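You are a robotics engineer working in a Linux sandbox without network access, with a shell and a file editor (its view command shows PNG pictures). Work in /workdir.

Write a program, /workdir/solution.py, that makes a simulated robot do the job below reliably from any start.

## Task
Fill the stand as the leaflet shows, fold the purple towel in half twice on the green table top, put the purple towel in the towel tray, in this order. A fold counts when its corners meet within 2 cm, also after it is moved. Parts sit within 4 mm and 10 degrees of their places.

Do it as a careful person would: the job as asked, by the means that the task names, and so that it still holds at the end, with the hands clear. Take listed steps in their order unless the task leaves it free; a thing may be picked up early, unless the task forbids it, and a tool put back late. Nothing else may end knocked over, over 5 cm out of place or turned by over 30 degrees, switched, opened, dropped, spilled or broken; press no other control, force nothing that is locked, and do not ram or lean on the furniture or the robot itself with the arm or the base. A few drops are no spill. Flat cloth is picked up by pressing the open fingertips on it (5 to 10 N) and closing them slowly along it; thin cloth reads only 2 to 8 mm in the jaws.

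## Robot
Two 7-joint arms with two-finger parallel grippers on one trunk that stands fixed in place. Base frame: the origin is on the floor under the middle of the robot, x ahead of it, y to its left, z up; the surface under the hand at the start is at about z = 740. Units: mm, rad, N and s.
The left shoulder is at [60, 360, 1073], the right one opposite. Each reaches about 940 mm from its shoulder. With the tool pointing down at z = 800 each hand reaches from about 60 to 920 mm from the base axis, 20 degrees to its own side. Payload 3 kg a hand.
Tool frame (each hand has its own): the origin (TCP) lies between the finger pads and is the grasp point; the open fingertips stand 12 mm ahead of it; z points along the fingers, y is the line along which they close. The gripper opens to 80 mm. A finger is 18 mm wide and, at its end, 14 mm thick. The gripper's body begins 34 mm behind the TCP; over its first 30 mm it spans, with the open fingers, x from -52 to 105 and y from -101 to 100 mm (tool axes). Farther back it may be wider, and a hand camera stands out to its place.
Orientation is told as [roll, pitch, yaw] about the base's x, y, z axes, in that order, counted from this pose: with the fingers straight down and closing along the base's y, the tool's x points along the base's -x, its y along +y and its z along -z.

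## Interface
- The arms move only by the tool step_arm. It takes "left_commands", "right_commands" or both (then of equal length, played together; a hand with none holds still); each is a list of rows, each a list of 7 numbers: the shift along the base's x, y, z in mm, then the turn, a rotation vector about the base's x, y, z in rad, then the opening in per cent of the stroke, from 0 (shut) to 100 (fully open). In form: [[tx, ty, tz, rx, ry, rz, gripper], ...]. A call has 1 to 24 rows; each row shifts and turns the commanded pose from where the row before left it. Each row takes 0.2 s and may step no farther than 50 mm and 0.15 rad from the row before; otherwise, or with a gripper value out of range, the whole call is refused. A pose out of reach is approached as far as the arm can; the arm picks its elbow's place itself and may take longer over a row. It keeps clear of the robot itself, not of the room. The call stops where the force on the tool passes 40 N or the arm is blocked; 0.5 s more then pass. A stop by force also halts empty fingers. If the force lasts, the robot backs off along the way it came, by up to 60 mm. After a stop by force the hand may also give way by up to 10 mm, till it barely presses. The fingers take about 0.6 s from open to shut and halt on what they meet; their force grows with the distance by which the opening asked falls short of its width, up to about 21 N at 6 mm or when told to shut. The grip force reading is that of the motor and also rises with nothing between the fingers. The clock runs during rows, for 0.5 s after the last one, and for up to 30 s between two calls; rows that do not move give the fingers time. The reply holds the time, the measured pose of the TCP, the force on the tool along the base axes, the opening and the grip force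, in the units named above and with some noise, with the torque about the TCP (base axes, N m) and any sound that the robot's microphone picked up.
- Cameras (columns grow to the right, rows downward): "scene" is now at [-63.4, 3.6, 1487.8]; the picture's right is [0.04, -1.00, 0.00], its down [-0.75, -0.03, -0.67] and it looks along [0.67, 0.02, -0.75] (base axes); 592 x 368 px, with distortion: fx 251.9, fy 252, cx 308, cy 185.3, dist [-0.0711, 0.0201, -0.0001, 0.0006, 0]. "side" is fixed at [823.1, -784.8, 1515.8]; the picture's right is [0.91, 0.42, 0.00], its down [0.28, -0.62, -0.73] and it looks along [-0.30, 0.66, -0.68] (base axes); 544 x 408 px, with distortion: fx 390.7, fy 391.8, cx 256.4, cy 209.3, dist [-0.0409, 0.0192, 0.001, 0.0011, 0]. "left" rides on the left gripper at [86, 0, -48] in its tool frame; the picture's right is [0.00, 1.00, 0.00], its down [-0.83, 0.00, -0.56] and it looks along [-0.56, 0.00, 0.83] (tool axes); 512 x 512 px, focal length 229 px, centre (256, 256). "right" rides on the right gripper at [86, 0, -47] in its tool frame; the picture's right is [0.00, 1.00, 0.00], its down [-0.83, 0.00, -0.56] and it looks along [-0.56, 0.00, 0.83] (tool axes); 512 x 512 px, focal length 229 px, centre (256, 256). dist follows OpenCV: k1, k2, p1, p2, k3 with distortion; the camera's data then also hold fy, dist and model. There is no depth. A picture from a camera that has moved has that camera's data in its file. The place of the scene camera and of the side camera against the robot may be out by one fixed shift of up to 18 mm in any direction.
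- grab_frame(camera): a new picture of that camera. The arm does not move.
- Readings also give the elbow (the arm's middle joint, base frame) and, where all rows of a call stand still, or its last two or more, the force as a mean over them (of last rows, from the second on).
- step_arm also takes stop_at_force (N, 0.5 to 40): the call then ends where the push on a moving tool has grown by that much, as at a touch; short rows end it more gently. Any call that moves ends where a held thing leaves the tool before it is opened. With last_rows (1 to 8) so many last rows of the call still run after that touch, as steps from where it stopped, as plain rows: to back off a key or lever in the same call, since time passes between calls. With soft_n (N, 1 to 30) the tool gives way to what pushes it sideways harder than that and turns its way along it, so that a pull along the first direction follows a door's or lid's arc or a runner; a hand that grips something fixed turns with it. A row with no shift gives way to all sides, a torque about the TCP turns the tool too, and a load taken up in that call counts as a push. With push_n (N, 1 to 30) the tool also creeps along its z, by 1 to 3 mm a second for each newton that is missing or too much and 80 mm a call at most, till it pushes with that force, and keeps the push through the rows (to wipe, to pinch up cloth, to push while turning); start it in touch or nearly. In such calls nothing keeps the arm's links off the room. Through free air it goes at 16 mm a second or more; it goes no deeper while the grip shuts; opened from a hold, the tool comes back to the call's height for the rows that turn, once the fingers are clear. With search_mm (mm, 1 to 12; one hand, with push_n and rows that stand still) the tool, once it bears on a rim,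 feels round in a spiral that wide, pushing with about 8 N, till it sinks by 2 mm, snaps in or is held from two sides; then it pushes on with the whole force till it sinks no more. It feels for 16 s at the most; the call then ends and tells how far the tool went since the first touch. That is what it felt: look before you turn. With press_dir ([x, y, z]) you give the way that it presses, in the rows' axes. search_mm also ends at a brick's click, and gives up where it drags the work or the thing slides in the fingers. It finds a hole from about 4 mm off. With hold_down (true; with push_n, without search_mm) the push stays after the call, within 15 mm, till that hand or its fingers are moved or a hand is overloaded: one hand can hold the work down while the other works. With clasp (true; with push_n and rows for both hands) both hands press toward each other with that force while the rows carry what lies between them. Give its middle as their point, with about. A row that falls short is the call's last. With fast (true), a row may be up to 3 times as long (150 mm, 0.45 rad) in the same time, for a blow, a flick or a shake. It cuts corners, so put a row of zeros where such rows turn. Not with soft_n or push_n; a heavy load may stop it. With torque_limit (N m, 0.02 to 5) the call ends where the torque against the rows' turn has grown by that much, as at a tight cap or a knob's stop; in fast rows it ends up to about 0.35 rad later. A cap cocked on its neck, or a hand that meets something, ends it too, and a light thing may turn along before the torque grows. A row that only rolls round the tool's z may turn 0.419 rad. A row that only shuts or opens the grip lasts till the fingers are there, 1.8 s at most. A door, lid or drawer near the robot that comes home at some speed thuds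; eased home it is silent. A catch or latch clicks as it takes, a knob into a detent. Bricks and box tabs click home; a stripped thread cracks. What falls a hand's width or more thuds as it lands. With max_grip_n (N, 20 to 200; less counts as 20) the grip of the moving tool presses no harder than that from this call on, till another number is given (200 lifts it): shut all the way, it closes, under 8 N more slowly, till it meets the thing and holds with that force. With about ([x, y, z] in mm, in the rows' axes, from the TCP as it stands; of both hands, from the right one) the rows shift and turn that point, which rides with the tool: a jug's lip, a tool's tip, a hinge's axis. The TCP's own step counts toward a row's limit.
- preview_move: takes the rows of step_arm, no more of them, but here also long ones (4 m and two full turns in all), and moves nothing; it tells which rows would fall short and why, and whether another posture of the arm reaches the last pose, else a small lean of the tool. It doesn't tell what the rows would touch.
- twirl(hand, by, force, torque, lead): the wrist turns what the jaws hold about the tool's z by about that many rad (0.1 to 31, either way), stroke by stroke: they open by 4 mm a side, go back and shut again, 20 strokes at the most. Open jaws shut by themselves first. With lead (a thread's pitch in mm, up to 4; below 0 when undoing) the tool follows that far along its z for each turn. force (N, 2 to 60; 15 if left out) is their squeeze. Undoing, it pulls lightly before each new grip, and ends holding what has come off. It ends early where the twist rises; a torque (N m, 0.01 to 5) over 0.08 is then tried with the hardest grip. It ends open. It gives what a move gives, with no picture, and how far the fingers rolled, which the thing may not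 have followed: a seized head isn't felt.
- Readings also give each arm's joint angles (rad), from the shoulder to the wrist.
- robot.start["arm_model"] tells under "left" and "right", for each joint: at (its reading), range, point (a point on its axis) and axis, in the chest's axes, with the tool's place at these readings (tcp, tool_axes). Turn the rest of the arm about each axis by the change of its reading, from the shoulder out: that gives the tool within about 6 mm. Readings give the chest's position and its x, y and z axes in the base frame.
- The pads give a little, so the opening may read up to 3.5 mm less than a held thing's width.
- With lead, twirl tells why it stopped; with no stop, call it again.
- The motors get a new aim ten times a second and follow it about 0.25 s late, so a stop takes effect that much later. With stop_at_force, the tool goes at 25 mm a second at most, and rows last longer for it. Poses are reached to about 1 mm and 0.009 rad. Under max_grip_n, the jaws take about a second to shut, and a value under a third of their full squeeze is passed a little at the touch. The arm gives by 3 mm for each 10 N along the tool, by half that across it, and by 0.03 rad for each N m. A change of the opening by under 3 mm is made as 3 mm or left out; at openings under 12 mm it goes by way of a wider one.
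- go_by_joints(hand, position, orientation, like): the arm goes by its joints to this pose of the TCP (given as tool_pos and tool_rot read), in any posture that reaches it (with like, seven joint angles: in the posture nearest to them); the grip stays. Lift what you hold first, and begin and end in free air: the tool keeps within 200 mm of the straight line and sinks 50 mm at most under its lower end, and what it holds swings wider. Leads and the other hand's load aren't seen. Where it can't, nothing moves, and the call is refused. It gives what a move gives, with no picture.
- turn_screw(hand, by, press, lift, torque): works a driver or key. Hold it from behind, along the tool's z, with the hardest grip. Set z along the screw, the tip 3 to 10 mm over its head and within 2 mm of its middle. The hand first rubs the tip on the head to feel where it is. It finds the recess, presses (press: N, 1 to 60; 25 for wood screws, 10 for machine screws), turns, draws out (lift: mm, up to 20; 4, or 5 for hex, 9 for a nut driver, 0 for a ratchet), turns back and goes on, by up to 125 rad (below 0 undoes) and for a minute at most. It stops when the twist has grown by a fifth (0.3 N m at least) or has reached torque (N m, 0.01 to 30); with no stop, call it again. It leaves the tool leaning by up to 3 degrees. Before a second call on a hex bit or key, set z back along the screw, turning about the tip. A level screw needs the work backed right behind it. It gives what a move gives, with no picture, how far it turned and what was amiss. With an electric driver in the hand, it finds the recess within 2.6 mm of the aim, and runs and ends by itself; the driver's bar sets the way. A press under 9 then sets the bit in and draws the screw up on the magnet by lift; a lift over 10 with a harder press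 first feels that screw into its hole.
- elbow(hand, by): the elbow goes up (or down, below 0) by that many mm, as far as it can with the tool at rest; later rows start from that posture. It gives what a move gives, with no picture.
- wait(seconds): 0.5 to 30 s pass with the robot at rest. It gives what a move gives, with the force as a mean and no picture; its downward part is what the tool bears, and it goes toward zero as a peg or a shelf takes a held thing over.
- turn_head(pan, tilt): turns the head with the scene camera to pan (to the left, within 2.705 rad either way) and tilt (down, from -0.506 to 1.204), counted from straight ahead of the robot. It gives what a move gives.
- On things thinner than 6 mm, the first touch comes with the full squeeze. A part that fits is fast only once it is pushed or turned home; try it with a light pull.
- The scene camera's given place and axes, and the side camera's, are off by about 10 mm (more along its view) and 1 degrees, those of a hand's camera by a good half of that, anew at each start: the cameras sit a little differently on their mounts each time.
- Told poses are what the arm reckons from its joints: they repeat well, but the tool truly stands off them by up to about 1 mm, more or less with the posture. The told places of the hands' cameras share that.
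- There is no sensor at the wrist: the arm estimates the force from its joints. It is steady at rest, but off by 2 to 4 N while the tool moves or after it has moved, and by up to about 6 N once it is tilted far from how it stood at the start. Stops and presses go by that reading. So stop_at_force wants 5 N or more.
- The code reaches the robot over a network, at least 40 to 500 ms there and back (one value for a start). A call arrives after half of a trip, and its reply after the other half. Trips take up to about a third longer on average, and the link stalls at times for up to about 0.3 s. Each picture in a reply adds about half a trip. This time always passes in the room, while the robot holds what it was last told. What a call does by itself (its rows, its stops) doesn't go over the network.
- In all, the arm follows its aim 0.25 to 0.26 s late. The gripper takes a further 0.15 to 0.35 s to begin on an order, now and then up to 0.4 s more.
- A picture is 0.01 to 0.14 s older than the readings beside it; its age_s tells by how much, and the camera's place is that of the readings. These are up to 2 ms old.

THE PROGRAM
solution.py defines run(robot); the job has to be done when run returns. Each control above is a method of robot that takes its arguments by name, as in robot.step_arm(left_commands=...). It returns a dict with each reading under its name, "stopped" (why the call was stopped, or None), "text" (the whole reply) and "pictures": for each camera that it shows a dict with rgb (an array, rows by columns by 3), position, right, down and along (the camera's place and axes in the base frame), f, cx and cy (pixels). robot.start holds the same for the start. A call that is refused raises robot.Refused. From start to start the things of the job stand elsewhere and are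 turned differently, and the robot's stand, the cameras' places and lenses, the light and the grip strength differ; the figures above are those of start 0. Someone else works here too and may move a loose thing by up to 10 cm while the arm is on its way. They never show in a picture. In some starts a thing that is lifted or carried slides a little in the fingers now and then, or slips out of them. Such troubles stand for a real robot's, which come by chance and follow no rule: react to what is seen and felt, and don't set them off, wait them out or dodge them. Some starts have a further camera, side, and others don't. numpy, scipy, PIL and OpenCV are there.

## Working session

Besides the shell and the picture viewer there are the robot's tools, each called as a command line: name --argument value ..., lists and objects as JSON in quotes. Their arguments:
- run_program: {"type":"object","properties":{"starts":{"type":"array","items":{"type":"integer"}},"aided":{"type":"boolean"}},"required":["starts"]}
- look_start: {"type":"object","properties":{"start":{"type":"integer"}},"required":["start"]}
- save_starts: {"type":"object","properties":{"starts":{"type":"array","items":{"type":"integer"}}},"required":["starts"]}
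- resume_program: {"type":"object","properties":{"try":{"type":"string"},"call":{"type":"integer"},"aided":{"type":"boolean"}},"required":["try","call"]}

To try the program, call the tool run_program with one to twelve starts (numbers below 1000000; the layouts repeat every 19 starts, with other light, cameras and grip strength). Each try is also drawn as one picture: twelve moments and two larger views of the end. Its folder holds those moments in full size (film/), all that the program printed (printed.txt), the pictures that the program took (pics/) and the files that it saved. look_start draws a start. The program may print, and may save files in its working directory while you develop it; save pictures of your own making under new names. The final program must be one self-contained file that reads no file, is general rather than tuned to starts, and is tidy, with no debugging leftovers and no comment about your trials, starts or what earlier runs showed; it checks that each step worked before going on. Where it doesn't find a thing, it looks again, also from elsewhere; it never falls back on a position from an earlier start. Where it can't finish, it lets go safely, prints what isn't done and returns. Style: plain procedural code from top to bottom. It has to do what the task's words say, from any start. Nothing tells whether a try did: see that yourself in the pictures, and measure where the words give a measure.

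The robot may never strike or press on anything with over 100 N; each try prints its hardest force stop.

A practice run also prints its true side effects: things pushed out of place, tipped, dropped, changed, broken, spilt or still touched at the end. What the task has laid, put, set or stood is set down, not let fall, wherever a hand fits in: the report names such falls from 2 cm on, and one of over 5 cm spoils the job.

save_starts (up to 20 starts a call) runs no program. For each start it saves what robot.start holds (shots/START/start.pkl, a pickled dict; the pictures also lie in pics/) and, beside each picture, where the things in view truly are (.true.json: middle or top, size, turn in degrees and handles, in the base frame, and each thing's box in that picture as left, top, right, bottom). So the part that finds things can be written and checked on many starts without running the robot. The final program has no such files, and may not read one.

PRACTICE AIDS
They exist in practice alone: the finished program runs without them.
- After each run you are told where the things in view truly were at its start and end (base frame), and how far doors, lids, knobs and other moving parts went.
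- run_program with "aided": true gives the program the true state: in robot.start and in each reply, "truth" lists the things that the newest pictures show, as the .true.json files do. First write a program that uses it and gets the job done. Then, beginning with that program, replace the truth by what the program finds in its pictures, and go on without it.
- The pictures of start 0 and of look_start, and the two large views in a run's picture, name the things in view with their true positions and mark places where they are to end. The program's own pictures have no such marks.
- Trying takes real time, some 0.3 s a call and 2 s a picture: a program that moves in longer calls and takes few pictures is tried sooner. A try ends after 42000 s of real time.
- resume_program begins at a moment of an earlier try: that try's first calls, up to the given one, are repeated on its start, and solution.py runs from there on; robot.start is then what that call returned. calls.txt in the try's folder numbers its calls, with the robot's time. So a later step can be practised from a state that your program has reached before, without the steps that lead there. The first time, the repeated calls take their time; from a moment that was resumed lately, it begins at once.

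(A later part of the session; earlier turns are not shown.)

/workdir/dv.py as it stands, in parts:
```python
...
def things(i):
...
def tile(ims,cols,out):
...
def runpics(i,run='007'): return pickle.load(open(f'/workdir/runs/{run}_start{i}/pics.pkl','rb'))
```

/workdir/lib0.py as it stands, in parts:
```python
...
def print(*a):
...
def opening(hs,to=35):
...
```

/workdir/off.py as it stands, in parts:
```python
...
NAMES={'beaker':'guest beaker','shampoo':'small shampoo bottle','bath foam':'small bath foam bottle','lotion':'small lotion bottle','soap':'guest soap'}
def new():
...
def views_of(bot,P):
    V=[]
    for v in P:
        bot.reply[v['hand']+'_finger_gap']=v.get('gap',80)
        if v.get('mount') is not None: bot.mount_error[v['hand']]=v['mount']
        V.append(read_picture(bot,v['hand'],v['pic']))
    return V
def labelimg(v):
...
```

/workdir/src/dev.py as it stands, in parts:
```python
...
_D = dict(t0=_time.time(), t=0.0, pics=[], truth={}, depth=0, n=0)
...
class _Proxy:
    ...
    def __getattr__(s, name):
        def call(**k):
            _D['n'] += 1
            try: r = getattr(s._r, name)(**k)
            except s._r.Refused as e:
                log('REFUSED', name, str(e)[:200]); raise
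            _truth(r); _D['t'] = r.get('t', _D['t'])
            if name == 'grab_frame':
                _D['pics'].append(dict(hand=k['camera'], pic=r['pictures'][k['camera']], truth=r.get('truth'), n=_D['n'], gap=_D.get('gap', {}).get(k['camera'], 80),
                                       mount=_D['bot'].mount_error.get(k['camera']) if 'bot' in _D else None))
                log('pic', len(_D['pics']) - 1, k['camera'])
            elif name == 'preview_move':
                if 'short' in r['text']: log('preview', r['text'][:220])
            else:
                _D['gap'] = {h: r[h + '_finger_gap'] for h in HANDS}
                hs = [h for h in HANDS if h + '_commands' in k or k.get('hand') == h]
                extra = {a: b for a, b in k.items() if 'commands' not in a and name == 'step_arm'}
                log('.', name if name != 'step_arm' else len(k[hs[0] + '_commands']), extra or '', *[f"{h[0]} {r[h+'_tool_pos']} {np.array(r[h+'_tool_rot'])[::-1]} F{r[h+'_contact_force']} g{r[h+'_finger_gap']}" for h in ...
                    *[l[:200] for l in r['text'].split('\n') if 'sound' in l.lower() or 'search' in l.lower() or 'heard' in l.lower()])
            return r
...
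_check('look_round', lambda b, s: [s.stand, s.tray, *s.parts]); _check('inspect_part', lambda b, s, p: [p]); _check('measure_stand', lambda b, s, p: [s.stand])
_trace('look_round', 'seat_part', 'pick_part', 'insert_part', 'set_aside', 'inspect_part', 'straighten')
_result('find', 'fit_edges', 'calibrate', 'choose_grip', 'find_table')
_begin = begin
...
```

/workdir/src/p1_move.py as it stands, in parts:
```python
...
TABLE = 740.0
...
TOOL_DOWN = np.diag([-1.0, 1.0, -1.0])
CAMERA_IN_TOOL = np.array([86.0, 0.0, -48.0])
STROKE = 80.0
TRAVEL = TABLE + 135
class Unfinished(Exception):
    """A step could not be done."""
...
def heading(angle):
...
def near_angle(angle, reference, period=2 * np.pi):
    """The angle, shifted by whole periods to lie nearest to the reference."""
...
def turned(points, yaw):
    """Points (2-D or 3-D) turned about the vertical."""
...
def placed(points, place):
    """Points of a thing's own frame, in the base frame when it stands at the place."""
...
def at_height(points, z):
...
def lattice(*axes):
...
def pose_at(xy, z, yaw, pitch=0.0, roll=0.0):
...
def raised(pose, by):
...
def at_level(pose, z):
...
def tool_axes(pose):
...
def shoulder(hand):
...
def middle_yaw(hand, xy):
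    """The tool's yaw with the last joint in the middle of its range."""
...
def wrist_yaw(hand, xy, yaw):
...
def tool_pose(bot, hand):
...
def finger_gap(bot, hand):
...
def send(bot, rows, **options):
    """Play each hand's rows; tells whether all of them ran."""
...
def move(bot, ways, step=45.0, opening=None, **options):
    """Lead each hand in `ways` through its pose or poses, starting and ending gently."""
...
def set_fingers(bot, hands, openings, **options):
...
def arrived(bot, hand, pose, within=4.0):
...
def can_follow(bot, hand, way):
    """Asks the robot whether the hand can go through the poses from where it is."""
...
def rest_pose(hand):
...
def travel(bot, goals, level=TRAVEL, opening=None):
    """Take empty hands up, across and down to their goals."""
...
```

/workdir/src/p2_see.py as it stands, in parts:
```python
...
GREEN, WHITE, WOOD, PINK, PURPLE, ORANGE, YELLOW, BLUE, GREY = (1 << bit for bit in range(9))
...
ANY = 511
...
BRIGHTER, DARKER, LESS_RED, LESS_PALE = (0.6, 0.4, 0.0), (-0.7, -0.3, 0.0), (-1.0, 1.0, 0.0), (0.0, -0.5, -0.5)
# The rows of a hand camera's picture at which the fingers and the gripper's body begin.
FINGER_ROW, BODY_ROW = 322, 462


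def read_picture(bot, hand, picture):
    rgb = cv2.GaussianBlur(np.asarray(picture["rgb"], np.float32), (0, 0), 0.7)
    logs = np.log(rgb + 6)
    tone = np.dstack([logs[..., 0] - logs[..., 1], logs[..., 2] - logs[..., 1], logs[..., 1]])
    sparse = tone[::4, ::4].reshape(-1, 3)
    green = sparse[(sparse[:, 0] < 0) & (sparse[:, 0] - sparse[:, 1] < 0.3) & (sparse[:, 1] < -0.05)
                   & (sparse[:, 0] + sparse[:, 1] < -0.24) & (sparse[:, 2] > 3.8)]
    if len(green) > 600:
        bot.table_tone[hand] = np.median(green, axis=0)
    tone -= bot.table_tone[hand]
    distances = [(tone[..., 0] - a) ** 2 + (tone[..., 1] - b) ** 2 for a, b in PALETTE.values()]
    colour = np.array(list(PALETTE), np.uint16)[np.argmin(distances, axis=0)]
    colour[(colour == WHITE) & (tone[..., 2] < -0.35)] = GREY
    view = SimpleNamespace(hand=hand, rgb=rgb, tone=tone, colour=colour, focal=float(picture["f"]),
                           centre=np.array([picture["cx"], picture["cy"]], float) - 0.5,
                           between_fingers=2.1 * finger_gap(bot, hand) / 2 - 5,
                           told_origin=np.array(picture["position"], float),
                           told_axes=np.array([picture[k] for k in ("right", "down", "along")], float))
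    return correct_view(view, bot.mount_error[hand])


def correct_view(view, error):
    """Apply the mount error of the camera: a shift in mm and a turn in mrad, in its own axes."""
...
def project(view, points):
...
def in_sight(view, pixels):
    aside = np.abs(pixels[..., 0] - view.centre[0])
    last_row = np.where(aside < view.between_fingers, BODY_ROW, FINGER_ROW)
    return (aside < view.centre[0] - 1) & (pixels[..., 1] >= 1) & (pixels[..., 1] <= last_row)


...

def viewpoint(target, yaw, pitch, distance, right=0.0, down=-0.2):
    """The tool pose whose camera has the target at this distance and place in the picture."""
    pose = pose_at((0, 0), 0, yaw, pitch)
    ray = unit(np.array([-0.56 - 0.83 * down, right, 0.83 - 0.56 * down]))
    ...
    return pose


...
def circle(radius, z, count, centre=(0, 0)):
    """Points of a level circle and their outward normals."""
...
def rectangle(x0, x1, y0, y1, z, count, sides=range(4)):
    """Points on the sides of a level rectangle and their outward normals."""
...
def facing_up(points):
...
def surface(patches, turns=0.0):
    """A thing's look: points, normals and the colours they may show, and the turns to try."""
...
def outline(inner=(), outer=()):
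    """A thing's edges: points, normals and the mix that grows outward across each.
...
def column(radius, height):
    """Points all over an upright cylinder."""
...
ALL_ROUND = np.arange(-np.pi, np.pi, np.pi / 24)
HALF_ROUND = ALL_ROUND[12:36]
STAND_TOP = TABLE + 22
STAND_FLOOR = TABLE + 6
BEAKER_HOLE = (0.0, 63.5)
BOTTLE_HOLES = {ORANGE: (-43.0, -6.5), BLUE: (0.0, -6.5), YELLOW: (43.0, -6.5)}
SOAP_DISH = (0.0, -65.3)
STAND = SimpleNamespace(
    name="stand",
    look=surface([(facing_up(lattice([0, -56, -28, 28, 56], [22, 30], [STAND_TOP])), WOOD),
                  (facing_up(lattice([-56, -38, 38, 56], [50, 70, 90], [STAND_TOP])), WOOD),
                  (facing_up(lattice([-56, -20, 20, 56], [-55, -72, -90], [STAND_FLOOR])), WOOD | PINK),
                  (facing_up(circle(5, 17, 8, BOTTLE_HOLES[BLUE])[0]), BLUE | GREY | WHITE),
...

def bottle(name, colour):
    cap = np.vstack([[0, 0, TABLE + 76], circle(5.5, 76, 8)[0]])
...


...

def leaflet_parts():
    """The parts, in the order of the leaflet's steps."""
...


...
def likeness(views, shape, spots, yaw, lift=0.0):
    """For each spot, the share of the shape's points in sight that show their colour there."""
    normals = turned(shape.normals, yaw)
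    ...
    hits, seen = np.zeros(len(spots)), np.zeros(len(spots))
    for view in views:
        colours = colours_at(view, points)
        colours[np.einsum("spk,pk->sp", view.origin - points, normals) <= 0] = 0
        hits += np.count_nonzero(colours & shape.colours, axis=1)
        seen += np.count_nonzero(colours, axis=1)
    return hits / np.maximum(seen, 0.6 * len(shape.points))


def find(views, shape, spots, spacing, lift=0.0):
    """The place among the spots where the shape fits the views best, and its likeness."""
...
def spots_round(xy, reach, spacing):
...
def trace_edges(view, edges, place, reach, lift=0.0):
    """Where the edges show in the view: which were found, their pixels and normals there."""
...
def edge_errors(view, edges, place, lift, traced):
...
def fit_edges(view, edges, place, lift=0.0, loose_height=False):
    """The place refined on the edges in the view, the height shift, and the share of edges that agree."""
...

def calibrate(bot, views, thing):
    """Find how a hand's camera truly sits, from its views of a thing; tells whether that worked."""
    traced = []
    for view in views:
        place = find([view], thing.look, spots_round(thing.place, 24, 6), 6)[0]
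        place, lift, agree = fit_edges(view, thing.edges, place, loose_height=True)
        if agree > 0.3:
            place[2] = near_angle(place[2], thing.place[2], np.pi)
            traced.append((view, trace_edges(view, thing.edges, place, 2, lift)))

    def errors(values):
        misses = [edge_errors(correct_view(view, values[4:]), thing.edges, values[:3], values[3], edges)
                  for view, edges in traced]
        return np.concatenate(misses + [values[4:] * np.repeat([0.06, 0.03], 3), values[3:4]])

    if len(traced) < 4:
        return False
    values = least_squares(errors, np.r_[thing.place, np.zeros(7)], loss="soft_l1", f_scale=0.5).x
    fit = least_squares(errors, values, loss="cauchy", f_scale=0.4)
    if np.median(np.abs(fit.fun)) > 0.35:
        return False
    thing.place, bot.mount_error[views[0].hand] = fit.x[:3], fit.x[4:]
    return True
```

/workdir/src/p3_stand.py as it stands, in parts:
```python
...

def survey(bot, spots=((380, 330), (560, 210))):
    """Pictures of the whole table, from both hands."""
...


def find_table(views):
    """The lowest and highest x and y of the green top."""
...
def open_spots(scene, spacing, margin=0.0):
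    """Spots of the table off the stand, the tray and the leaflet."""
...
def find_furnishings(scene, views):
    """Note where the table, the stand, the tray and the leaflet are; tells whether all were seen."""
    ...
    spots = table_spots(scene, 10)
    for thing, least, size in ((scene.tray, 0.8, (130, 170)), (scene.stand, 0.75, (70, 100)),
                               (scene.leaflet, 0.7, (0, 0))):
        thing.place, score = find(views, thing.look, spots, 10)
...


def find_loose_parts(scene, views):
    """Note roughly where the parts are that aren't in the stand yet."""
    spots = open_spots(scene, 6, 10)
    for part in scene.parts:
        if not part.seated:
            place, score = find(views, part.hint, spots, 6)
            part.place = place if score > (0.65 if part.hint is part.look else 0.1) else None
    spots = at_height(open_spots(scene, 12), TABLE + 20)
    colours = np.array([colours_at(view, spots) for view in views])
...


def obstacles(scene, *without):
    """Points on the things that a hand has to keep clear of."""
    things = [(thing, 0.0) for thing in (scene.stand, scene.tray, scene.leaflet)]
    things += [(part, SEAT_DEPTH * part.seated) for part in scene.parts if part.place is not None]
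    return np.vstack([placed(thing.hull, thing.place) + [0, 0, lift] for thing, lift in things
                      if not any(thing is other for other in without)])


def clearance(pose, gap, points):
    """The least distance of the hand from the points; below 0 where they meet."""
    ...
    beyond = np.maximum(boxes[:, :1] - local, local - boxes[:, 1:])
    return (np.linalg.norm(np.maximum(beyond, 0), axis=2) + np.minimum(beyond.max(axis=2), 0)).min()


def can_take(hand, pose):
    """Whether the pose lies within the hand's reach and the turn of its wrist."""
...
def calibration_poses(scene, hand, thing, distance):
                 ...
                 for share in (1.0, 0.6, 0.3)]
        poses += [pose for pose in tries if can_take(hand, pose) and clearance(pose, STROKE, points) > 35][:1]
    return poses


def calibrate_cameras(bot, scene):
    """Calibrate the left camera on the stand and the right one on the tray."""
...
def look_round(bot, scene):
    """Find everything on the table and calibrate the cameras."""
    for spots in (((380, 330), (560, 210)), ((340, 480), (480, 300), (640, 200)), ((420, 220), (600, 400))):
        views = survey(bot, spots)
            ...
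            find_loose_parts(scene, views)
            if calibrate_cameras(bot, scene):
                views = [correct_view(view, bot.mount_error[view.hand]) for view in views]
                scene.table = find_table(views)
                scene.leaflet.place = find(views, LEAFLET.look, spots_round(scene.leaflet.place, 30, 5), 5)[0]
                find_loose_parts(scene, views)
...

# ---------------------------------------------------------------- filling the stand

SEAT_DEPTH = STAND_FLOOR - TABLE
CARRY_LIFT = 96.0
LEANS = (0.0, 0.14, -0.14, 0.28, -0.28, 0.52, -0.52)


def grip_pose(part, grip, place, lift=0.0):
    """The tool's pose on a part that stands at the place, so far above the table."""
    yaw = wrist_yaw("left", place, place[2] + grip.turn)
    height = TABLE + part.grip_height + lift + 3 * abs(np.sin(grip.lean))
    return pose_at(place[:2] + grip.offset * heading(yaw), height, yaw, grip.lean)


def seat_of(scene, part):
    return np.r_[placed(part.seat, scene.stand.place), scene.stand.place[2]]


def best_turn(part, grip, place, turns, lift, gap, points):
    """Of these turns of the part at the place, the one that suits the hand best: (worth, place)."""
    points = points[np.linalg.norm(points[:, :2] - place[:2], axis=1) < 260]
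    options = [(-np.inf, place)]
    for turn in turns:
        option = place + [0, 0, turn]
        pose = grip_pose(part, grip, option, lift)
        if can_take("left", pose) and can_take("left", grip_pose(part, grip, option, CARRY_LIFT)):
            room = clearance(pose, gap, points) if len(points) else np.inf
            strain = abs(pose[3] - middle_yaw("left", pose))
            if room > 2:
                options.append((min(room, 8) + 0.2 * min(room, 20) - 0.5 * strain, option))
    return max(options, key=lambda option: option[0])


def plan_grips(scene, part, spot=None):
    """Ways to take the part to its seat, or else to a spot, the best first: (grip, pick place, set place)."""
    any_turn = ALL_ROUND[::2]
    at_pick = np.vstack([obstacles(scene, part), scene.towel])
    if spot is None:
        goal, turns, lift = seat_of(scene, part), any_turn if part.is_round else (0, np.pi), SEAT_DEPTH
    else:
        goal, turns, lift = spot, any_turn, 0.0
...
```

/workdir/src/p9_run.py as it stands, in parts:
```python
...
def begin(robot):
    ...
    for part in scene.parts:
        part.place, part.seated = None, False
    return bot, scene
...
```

View /workdir/v/a.png

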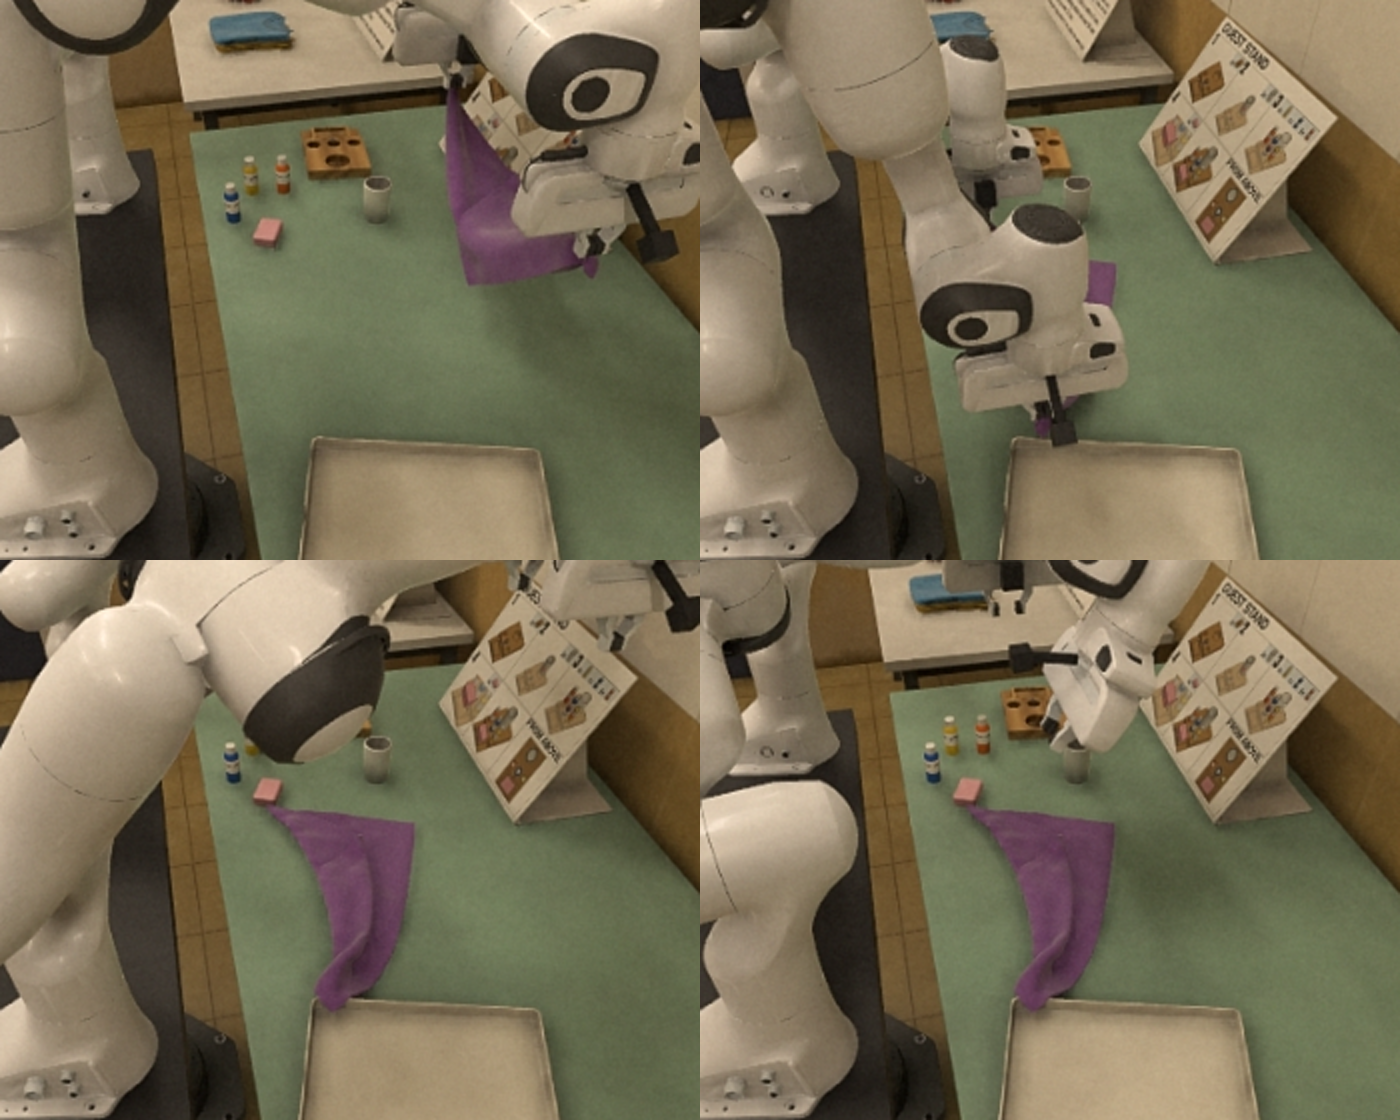

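```bash
cd /workdir; python3 - <<'EOF'
s=open('src/p2_see.py').read()
def rep(a,b):
    global s
    assert s.count(a)==1,(s.count(a),a)
    s=s.replace(a,b)
rep('''# The rows of a hand camera's picture at which the fingers and the gripper's body begin.
FINGER_ROW, BODY_ROW = 322, 462
''','')
rep('''    view = SimpleNamespace(hand=hand, rgb=rgb, tone=tone, colour=colour, focal=float(picture["f"]),
                           centre=np.array([picture["cx"], picture["cy"]], float) - 0.5,
                           between_fingers=2.1 * finger_gap(bot, hand) / 2 - 5,
                           told_origin=np.array(picture["position"], float),
                           told_axes=np.array([picture[k] for k in ("right", "down", "along")], float))
''','''    pose, half_gap = tool_pose(bot, hand), finger_gap(bot, hand) / 2
    own_outline = np.array([(12, half_gap, 15), (-10, half_gap - 3, 12), (25, 0, -34)]) @ tool_axes(pose).T + pose[:3]
    view = SimpleNamespace(hand=hand, rgb=rgb, tone=tone, colour=colour, focal=float(picture["f"]),
                           centre=np.array([picture["cx"], picture["cy"]], float) - 0.5, own_outline=own_outline,
                           told_origin=np.array(picture["position"], float),
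                           told_axes=np.array([picture[k] for k in ("right", "down", "along")], float))
''')
rep('''    aside = np.abs(pixels[..., 0] - view.centre[0])
    last_row = np.where(aside < view.between_fingers, BODY_ROW, FINGER_ROW)
    return (aside < view.centre[0] - 1) & (pixels[..., 1] >= 1) & (pixels[..., 1] <= last_row)
''','''    """Which pixels lie in the picture, clear of the hand's own fingers and body."""
    fingertip, pad, body = project(view, view.own_outline)
    aside = np.abs(pixels[..., 0] - view.centre[0])
    last_row = np.where(aside < 2 * pad[0] - pad[0] - view.centre[0] - 2 * abs(body[0] - view.centre[0]),
                        min(body[1], 2 * view.centre[1] - 1), fingertip[1] - 4)
    return (aside < view.centre[0] - 1) & (pixels[..., 1] >= 1) & (pixels[..., 1] <= last_row)
'''.replace("2 * pad[0] - pad[0] - view.centre[0] - 2 * abs(body[0] - view.centre[0])","pad[0] - view.centre[0] - abs(body[0] - view.centre[0])"))
rep('''def viewpoint(''','''def table_points(view, z=TABLE):
    """For each pixel, the x and y at which its ray comes down to this height."""
    rows, columns = np.indices(view.colour.shape)
    rays = at_height((np.dstack([columns, rows]) - view.centre) / view.focal, 1.0) @ view.axes
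    return view.origin[:2] + rays[..., :2] * (z - view.origin[2]) / np.minimum(rays[..., 2:], -1e-3)


def viewpoint(''')
i=s.index('def bottle('); j=s.index('def leaflet_parts')
s=s[:i]+'''def round_part(name, hint, upright, lying, edges, hull, width, grip_height, seat):
    """A part that stands on a round foot. When it lies, its top points along its x."""
    height, radius = hull[:, 2].max() - TABLE, width / 2
    laid_hull = np.c_[hull[:, 2] - TABLE - height / 2, hull[:, 1], TABLE + radius - hull[:, 0]]
    return SimpleNamespace(
        name=name, hint=hint, seat=seat,
        upright=SimpleNamespace(look=upright, edges=edges, hull=hull, height=height, grip_height=grip_height,
                                holds=[(0.0, 0.0, width)]),
        lying=SimpleNamespace(look=lying, edges=None, hull=laid_hull, height=width, grip_height=radius + 3.5,
                              holds=[(np.pi, height / 2 - grip_height, width), (0.0, 0.0, width)]))


def bottle(name, colour):
    cap = np.vstack([[0, 0, TABLE + 76], circle(5.5, 76, 8)[0]])
    hint = surface([(facing_up(circle(10, z, 6)[0]), colour) for z in (6, 13, 52)])
    upright = surface([(facing_up(cap), WHITE), (facing_up(circle(12, 56, 12)[0]), colour),
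                       (circle(13.3, 8, 12), colour), (circle(13.3, 34, 8), WHITE | GREY),
                       (facing_up(circle(17, 76, 8)[0]), ANY - WHITE)])
    lying = surface([(facing_up(lattice([-6, 4, -14, 28, 35], [0, -5, 5], [TABLE + 23])), WHITE | GREY),
                     (facing_up(lattice([-35, -28, -22, 14, 18], [0, -8, 8], [TABLE + 24])), colour),
                     (facing_up(rectangle(-43, 43, -18, 18, 13, 4)[0]), ANY - colour - WHITE)], ALL_ROUND)
    return round_part(name, hint, upright, lying, outline(outer=[(circle(9, 76, 28), LESS_PALE)]),
                      np.vstack([column(13.5, 60), circle(9, 76, 12)[0]]), 27.0, 50.0, BOTTLE_HOLES[colour])


def beaker():
    hint = surface([(facing_up(circle(radius, 35, 10)[0]), WHITE | GREY) for radius in (14, 21)])
    upright = surface([(facing_up(circle(24.2, 75, 20)[0]), WHITE), (facing_up(circle(9, 75, 8)[0]), GREY | GREEN),
                       (facing_up(circle(15, 75, 8)[0]), GREY | WHITE), (circle(25, 40, 8), WHITE | GREY),
                       (facing_up(circle(33, 75, 16)[0]), GREEN | GREY | PURPLE | WOOD)])
    lying = surface([(facing_up(lattice([0, -17, 17, -34, 34], [0, -15, 15], [TABLE + 46])), WHITE),
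                     (facing_up(rectangle(-42, 42, -30, 30, 35, 5)[0]), GREEN | PURPLE | WOOD)], HALF_ROUND)
    edges = outline(inner=[(circle(22.9, 75, 36), BRIGHTER)], outer=[(circle(25.7, 75, 36), DARKER)])
    return round_part("beaker", hint, upright, lying, edges, column(25.7, 75), 51.0, 56.0, BEAKER_HOLE)


def soap():
    look = surface([(facing_up(lattice([0, -27, 27], [0, -16, 16], [TABLE + 22])), PINK),
                    (facing_up(rectangle(-28, 28, -17, 17, 22, 4)[0]), PINK),
                    (facing_up(rectangle(-39, 39, -28, 28, 11, 4)[0]), ANY - PINK)], HALF_ROUND)
    holds = [(turn, offset, 64.0) for turn in (np.pi / 2, -np.pi / 2) for offset in (0.0, -7.0)]
    upright = SimpleNamespace(look=look, edges=outline(outer=[(rectangle(-32, 32, -21, 21, 18, 12), LESS_RED)]),
                              hull=lattice(np.linspace(-32, 32, 7), np.linspace(-21, 21, 5), [TABLE + 22]),
                              height=22.0, grip_height=23.0, holds=holds + [(0.0, 0.0, 42.0), (np.pi, 0.0, 42.0)])
    return SimpleNamespace(name="soap", hint=surface([(facing_up(circle(14, 20, 12)[0]), PINK)]), seat=SOAP_DISH,
                           upright=upright, lying=None)


'''+s[j:]
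i=s.index('def calibrate(')
s=s[:i]+'''def calibrate(bot, views, thing):
    """Find how a hand's camera truly sits, from its views of a thing; tells whether that worked."""
    def errors(values):
        misses = [edge_errors(correct_view(view, values[4:]), thing.edges, values[:3], values[3], edges)
                  for view, edges in traced]
        return np.concatenate(misses + [values[4:] * (0.06, 0.06, 0.02, 0.03, 0.03, 0.03), values[3:4]])

    values = np.r_[thing.place, np.zeros(7)]
    for lifts, reach in (((0, -10, 10, -20, 20), 32), ((0,), 8)):
        traced = []
        for view in views:
            rough = [(*find([view], thing.look, spots_round(values, reach, 8), 6, lift), lift) for lift in lifts]
            place, _, lift = max(rough, key=lambda found: found[1])
            place, lift, agree = fit_edges(view, thing.edges, place, lift, loose_height=True)
            place[2] = near_angle(place[2], thing.place[2], np.pi)
            if agree > 0.3:
                traced.append((view, trace_edges(view, thing.edges, place, 2, lift)))
        if len(traced) < 4:
            return False
        values = least_squares(errors, values, loss="soft_l1", f_scale=0.5).x
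        values = least_squares(errors, values, loss="cauchy", f_scale=0.4).x
        views = [correct_view(view, values[4:]) for view in views]
    if np.median(np.abs(errors(values))) > 0.35:
        return False
    thing.place, bot.mount_error[views[0].hand] = values[:3], values[4:]
    return True


'''
open('src/p2_see.py','w').write(s)

s=open('src/p3_stand.py').read()
rep('''    spots = open_spots(scene, 6, 10)
    for part in scene.parts:
        if not part.seated:
            place, score = find(views, part.hint, spots, 6)
            part.place = place if score > (0.65 if part.hint is part.look else 0.1) else None
''','''    for view in views:
        points = table_points(view)
        view.colour[np.any((points < scene.table[0] + 12) | (points > scene.table[1] - 12), axis=-1)] = 0
    spots = open_spots(scene, 6, 10)
    for part in scene.parts:
        if not part.seated:
            place, score = find(views, part.hint, spots, 6)
            part.place = place if score > 0.1 else None
''')
rep('''((scene.tray, 0.8, (130, 170)), (scene.stand, 0.75, (70, 100)),
                               (scene.leaflet, 0.7, (0, 0))):''','''((scene.tray, 0.75, (130, 170)), (scene.stand, 0.7, (70, 100)),
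                               (scene.leaflet, 0.7, (0, 0))):''')
rep('''    things = [(thing, 0.0) for thing in (scene.stand, scene.tray, scene.leaflet)]
    things += [(part, SEAT_DEPTH * part.seated) for part in scene.parts if part.place is not None]
    return np.vstack([placed(thing.hull, thing.place) + [0, 0, lift] for thing, lift in things
                      if not any(thing is other for other in without)])
''','''    hulls = [(thing, thing.hull) for thing in (scene.stand, scene.tray, scene.leaflet)]
    hulls += [(part, part.stance.hull + [0, 0, SEAT_DEPTH * part.seated]) for part in scene.parts]
    return np.vstack([placed(hull, thing.place) for thing, hull in hulls
                      if thing.place is not None and not any(thing is other for other in without)])
''')
rep('''            find_loose_parts(scene, views)
            if calibrate_cameras(bot, scene):
                views = [correct_view(view, bot.mount_error[view.hand]) for view in views]
                scene.table = find_table(views)
''','''            if calibrate_cameras(bot, scene):
                views = [correct_view(view, bot.mount_error[view.hand]) for view in views]
                scene.table = find_table(views)
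''')
rep('''clearance(pose, STROKE, points) > 35][:1]''','''clearance(pose, STROKE, points) > 35
                  and pose[2] > TRAVEL - 10][:1]''')
i=s.index('# ---------------------------------------------------------------- filling the stand')
s=s[:i]+'''# ---------------------------------------------------------------- filling the stand

SEAT_DEPTH = STAND_FLOOR - TABLE
CARRY_LIFT = 96.0
LEANS = (0.0, 0.14, -0.14, 0.28, -0.28, 0.52, -0.52)
STAND_UP_LEAN = -0.35


def seat_of(scene, part):
    return np.r_[placed(part.seat, scene.stand.place), scene.stand.place[2]]


def is_round(part):
    return len(part.stance.look.turns) == 1


def rate_holds(place, turns, grip, gap, points):
    """The poses of the hand with this grip on a part at the place, turned in these ways, the best first.

    A grip is the hand's turn against the part, its lean, its offset and its height over the table.
    """
    grip_turn, lean, offset, height = grip
    points = points[np.linalg.norm(points[:, :2] - place[:2], axis=1) < 330]
    holds = []
    for turn in turns:
        yaw = wrist_yaw("left", place, place[2] + turn + grip_turn)
        pose = pose_at(place[:2] + offset * heading(yaw), TABLE + height, yaw, lean)
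        if can_take("left", pose) and can_take("left", raised(pose, CARRY_LIFT)):
            room = clearance(pose, gap, points)
            worth = min(room, 8) + 0.2 * min(room, 20) - 0.5 * abs(yaw - middle_yaw("left", pose))
            if room > 2:
                holds.append(SimpleNamespace(worth=worth, pose=pose, place=place + [0, 0, turn]))
    return sorted(holds, key=lambda hold: -hold.worth)


def free_spot(scene, part):
    """An open place in easy reach of the left hand, turned so that the part is easy to take there."""
    spots = open_spots(scene, 20, 60)
    spots = spots[np.abs(np.linalg.norm(spots - shoulder("left")[:2], axis=1) - 480) < 140]
    points = np.vstack([obstacles(scene, part)[::3], scene.towel])[:, :2]
    room = np.linalg.norm(spots[:, None] - points, axis=2).min(axis=1)
    spot = spots[np.argmax(np.minimum(room, 120) - 0.05 * np.linalg.norm(spots - part.place[:2], axis=1))]
    return np.r_[spot, middle_yaw("left", spot) - part.stance.holds[0][0]]


def plan_moves(scene, part, aim):
    """Ways to "seat" the part, to "stand" it up or to "shift" it to a free spot, the best first."""
    stance, any_turn = part.stance, ALL_ROUND[::2]
    at_pick = np.vstack([obstacles(scene, part), scene.towel])
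    at_goal = obstacles(scene, part, scene.stand) if aim == "seat" else at_pick
    goal = seat_of(scene, part) if aim == "seat" else free_spot(scene, part)
    goal_turns = (any_turn if is_round(part) or aim == "stand" else
                  (0.0, np.pi) if aim == "seat" else np.linspace(-1.3, 1.3, 9))
    plans = []
    for turn, offset, width in stance.holds[:1] if aim == "stand" else stance.holds:
        for lean in (STAND_UP_LEAN,) if aim == "stand" else LEANS:
            height = stance.grip_height + 3 * abs(np.sin(lean))
            grip = (turn, lean, offset, height)
            goal_grip = {"seat": (turn, lean, offset, height + SEAT_DEPTH), "shift": grip,
                         "stand": (turn, lean + np.pi / 2, 0.0, part.upright.grip_height)}[aim]
            picks = rate_holds(part.place, any_turn if is_round(part) else (0.0,), grip,
                               min(width + 24, STROKE), at_pick)
            puts = rate_holds(goal, goal_turns, goal_grip, width + 8, at_goal) if picks else []
            plans += [SimpleNamespace(aim=aim, pick=picks[0].pose, put=put.pose, place=put.place, grip=grip, width=width,
                                      worth=picks[0].worth + put.worth - 12 * abs(lean) - 0.1 * abs(offset))
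                      for put in (puts[::3] if aim == "stand" else puts[:1])]
    return sorted(plans, key=lambda plan: -plan.worth)


def choose_move(bot, scene, part):
    """The best move toward the part's seat that the arm can follow."""
    for aim in ("seat" if part.stance is part.upright else "stand", "shift"):
        for plan in plan_moves(scene, part, aim)[:8]:
            over_pick, over_put = raised(plan.pick, CARRY_LIFT), raised(plan.put, CARRY_LIFT)
            if can_follow(bot, "left", [over_pick, plan.pick, over_pick, over_put, plan.put]):
                return plan
    raise Unfinished(f"the {part.name} is out of reach")


def camera_over(target, pose, height):
    """The pose shifted so that the camera is this high straight above the target."""
    return np.r_[target + [0, 0, height] - tool_axes(pose) @ CAMERA_IN_TOOL, pose[3:]]


def measure_part(view, part):
    """Note how and exactly where the part is, near where it was last seen; tells whether it is there."""
    lift = SEAT_DEPTH * part.seated
    for stance in (part.upright,) if part.seated or not part.lying else (part.upright, part.lying):
        place, score = find([view], stance.look, spots_round(part.place, 45, 3), 3, lift)
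        if stance.edges:
            place, _, agree = fit_edges(view, stance.edges, place, lift)
            score = score if agree > (0.6 if part.lying else 0.35) else 0.0
        if score > 0.68:
            part.stance, part.place = stance, place
            return True
    return False


def inspect_part(bot, scene, part):
    """Look at the part from straight above and measure it; tells whether it is there."""
    for _ in range(2):
        target = at_height(part.place[:2], TABLE + part.upright.height + SEAT_DEPTH * part.seated)
        points, now = obstacles(scene), tool_pose(bot, "left")[3]
        poses = [camera_over(target, pose_at(target, 0, wrist_yaw("left", target, now + turn), pitch), 135)
                 for pitch in (0.0, 0.3) for turn in (0, 0.6, -0.6, 1.2, -1.2, 2.0, -2.0, 3.0)]
        poses = [at_level(pose, max(pose[2], TRAVEL - 25)) for pose in poses]
        poses = [pose for pose in poses if can_take("left", pose) and clearance(pose, STROKE, points) > 15]
        if not (poses and travel(bot, {"left": poses[0]}, opening=STROKE) and measure_part(look(bot, "left"), part)):
            return False
        if np.linalg.norm(part.place[:2] - target[:2]) < 15:
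            break
    return True


def locate_part(bot, scene, part):
    """Find the part anew and measure it."""
    for spots in ((), *SURVEYS):
        if spots:
            find_loose_parts(scene, survey(bot, spots))
            travel(bot, {"right": rest_pose("right")})
        if part.place is not None and inspect_part(bot, scene, part):
            return
    raise Unfinished(f"the {part.name} was not found")


def settle(bot, hand, pose):
    """Bring the hand to the pose as exactly as it goes."""
    for _ in range(2):
        if not arrived(bot, hand, pose, 0.7):
            move(bot, {hand: pose})


def holds(bot, plan):
    return abs(finger_gap(bot, "left") - plan.width + 1.5) < 5


def let_go(bot, plan):
    set_fingers(bot, ["left"], [plan.width + 8] * 2)
    pose = tool_pose(bot, "left")
    move(bot, {"left": at_level(pose, max(pose[2], TRAVEL))}, step=30)


def pick_part(bot, part, plan):
    """Take the part, if it still is where it was measured, and lift it."""
    above = at_level(plan.pick, TABLE + part.stance.height + 25)
    if not travel(bot, {"left": above}, opening=min(plan.width + 24, STROKE)):
        return False
    scores = likeness([look(bot, "left")], part.stance.look, spots_round(part.place, 21, 3), part.place[2])
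    if scores[len(scores) // 2] < max(0.5, 0.7 * scores.max()):
        return False
    if move(bot, {"left": plan.pick}, stop_at_force=9):
        settle(bot, "left", plan.pick)
        set_fingers(bot, ["left"], [plan.width + 4, 0], max_grip_n=20)
        if holds(bot, plan):
            move(bot, {"left": raised(plan.pick, CARRY_LIFT)}, step=30)
    if not holds(bot, plan) or bot.opening["left"]:
        let_go(bot, plan)
        return False
    return True


def measure_stand(bot, scene, pose):
    """Look at the stand with the hand turned and raised as in the pose; tells whether it is there."""
    over = at_level(camera_over(at_height(scene.stand.place[:2], STAND_TOP), pose, 0), pose[2])
    over[:2] -= 45 * heading(pose[3])
    points = obstacles(scene)
    for share in (1.0, 0.7, 0.4, 0.0):
        goal = pose + share * (over - pose)
        if can_take("left", goal) and clearance(goal, STROKE, points) > 10:
            break
    move(bot, {"left": goal}, step=30)
    view = look(bot, "left")
    for reach in (0, 130):
        place = find([view], STAND.look, spots_round(scene.stand.place, reach, 8), 8)[0] if reach else scene.stand.place
        place, _, agree = fit_edges(view, STAND.edges, place)
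        if agree > 0.25:
            scene.stand.place = place
            for part in scene.parts:
                if part.seated:
                    part.place = seat_of(scene, part)
            return True
    return False


def insert_part(bot, scene, plan):
    """Carry the held part to its seat and set it in; tells whether it went down into it."""
    planned_for = scene.stand.place
    if not (measure_stand(bot, scene, raised(plan.put, CARRY_LIFT - SEAT_DEPTH)) and holds(bot, plan)):
        return False
    home = plan.put + [0, 0, 0, near_angle(scene.stand.place[2] - planned_for[2], 0.0), 0, 0]
    home[:2] = placed(turned(plan.put[:2] - planned_for[:2], -planned_for[2]), scene.stand.place)
    over_rim = raised(home, STAND_TOP - STAND_FLOOR + 17)
    move(bot, {"left": [raised(home, CARRY_LIFT - SEAT_DEPTH), over_rim]}, step=25)
    if not holds(bot, plan):
        return False
    settle(bot, "left", over_rim)
    move(bot, {"left": raised(home, -1)}, step=4, stop_at_force=6)
    if holds(bot, plan) and tool_pose(bot, "left")[2] > home[2] + 4:
        send(bot, {"left": [[0.0] * 7] * 4}, push_n=7, search_mm=5)
    return tool_pose(bot, "left")[2] < home[2] + 11


def set_down(bot, plan, pose):
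    """Carry the held part to the pose on the table and leave it there."""
    now = tool_pose(bot, "left")
    level = max(now[2], pose[2] + CARRY_LIFT)
    if move(bot, {"left": [at_level(now, level), at_level(pose, level), raised(pose, 25)]}, step=25):
        move(bot, {"left": raised(pose, -4)}, step=5, stop_at_force=6)
    let_go(bot, plan)


def seat_part(bot, scene, part):
    """Put one part in its place in the stand and see that it sits there."""
    for _ in range(8):
        locate_part(bot, scene, part)
        plan = choose_move(bot, scene, part)
        if not pick_part(bot, part, plan):
            continue
        if plan.aim != "seat":
            set_down(bot, plan, plan.put)
            part.place = plan.place
        elif insert_part(bot, scene, plan):
            let_go(bot, plan)
            part.place, part.seated = seat_of(scene, part), True
            if inspect_part(bot, scene, part) and np.linalg.norm(part.place[:2] - seat_of(scene, part)[:2]) < 4:
                return
            part.seated = False
        elif holds(bot, plan):
            aside = rate_holds(free_spot(scene, part), ALL_ROUND, plan.grip, plan.width + 8, obstacles(scene, part))
            set_down(bot, plan, aside[0].pose if aside else plan.pick)
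            part.place = aside[0].place if aside else part.place
        else:
            let_go(bot, plan)
            part.place = None
    raise Unfinished(f"the {part.name} is not in the stand")


def fill_stand(bot, scene):
    travel(bot, {"right": rest_pose("right")})
    for part in scene.parts:
        seat_part(bot, scene, part)


'''
rep('''def survey(bot, spots=((380, 330), (560, 210))):''','''SURVEYS = (((380, 330), (560, 210)), ((340, 480), (480, 300), (640, 200)), ((420, 220), (600, 400)))


def survey(bot, spots):''')
rep('''    for spots in (((380, 330), (560, 210)), ((340, 480), (480, 300), (640, 200)), ((420, 220), (600, 400))):''','''    for spots in SURVEYS:''')
rep('''    return (np.linalg.norm(np.maximum(beyond, 0), axis=2) + np.minimum(beyond.max(axis=2), 0)).min()''','''    return (np.linalg.norm(np.maximum(beyond, 0), axis=2) + np.minimum(beyond.max(axis=2), 0)).min(initial=np.inf)''')
open('src/p3_stand.py','w').write(s)
s=open('src/p9_run.py').read(); rep("part.place, part.seated = None, False","part.place, part.stance, part.seated = None, part.upright, False"); open('src/p9_run.py','w').write(s)
s=open('src/dev.py').read()
rep("mount=_D['bot']","reply={a:b for a,b in _D['bot'].reply.items() if a not in ('pictures','truth','arm_model')}, mount=_D['bot']")
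rep("'choose_grip'","'choose_move'"); rep("'set_aside'","'set_down'")
open('src/dev.py','w').write(s)
s=open('off.py').read()
rep('''        bot.reply[v['hand']+'_finger_gap']=v.get('gap',80)
''','''        h=v['hand']
        if 'reply' in v: bot.reply=v['reply']
        else:
            p=v['pic']; r,d,a=(np.array(p[k]) for k in ('right','down','along')); A=np.c_[-.83*d-.56*a,r,-.56*d+.83*a]
            bot.reply={h+'_finger_gap':v.get('gap',80),h+'_tool_pos':p['position']-A@CAMERA_IN_TOOL,h+'_tool_rot':Rotation.from_matrix(A@TOOL_DOWN).as_euler('xyz'),h+'_joint angles':[0]*7}
''')
open('off.py','w').write(s)
EOF
cat > t1.py <<'EOF'
from off import *
for i in (0,2,7,10):
    bot,scene=new(); P=runpics(i,'008'); T=things(i)
    for p in P[:16]: p['mount']=None
    V=views_of(bot,P[:16]); t0=time.time()
    ok=find_furnishings(scene,V[:4]); print(i,ok,round(time.time()-t0,1)); t0=time.time()
    for h,th in (('left',scene.stand),('right',scene.tray)):
        print('  cal',calibrate(bot,[v for v in V[4:] if v.hand==h],th),bot.mount_error[h],th.place[:2]-T['guest stand' if h=='left' else 'towel tray']['centre'][:2],round(time.time()-t0,1)); t0=time.time()
    for v in V: correct_view(v,bot.mount_error[v.hand])
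    scene.table=find_table(V[:4]); find_loose_parts(scene,V[:4]); print('  ',scene.table.ravel(),*[p.place[:2]-T[NAMES[p.name]]['centre'][:2] for p in scene.parts],len(scene.towel))
    if i==0:
        v=views_of(bot,P[36:37])[0]; p=scene.parts[3]; p.place=np.array([631.,252,0]); print(measure_part(v,p),p.stance is p.lying,p.place,find([v],p.lying.look,spots_round(p.place,45,3),3))
        tile([P[36]['pic']['rgb'],labelimg(v)*in_sight(v,np.dstack(np.indices((512,512))[::-1]))[...,None].astype(np.uint8),P[29]['pic']['rgb']],3,'v/a.png')
        for a in ('stand','shift'):
            for pl in plan_moves(scene,p,a)[:3]: print(a,pl.pick,pl.put,pl.worth)
EOF
python3 t1.py
```

```text
0 True 9.8
  cal True [-5.6 -4.8 -2.  -2.1 18.4 -1.7] [0.3 0.1] 2.0
  cal True [-0.1  0.4 -1.8 -0.7 -5.3 15.6] [-1.6  0.2] 1.3
   [ 340. -800. 1084.  600.] [-1.8 -0.6] [ 3.  -0.2] [-4.   0.2] [-4.2 -1.8] [-6.8 -8.5] 217
True True [659.8 229.4  -0.6] (array([659.9, 229.5,  -0.6]), np.float64(1.0))
shift [659.8 229.4 757.   -0.6   0.    0. ] [440.  420.  757.    1.2   0.    0. ] 22.872778812440743
shift [659.8 229.4 757.4  -0.6   0.1   0. ] [440.  420.  757.4   1.2   0.1   0. ] 21.192778812440743
shift [659.8 229.4 757.4  -0.6  -0.1   0. ] [440.  420.  757.4   1.2  -0.1   0. ] 21.192778812440743
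2 True 9.2
  cal True [ 5.8 -2.4 -5.5  0.2 -8.5 11. ] [ 1.1 -0.6] 2.0
  cal True [ 2.9 -0.7 14.5  1.7  2.4 -0.3] [0.5 0.5] 1.3
   [ 348. -800. 1084.  600.] [ 0.8 -3.2] [-1.  -1.5] [-1.   0.4] [ 0.8 -1.1] [-8.7 -5.6] 210
7 True 8.4
  cal True [ 1.  -0.  -2.5  2.1 -6.  -7.4] [ 0.4 -0.2] 2.0
  cal True [-3.8  4.5  6.   6.7  3.  -7.7] [1.  0.9] 1.4
   [ 244. -792.  980.  600.] [ 2.6 -2.6] [2.  1.9] [5. 0.] [ 5.2 -0.8] [-11.5   3.4] 213
10 True 7.1
  cal True [ -1.8  -1.   -3.7   9.1 -13.6  -4. ] [0.1 0.6] 1.8
  cal True [ 1.5  1.3  3.9 -6.1  3.1 -2.2] [-0.7 -0.9] 1.5
   [ 196. -696.  932.  696.] [283.5  96.2] [-1.8  0.8] [0.8 2. ] [4.  1.8] [-6.   1.9] 212
```

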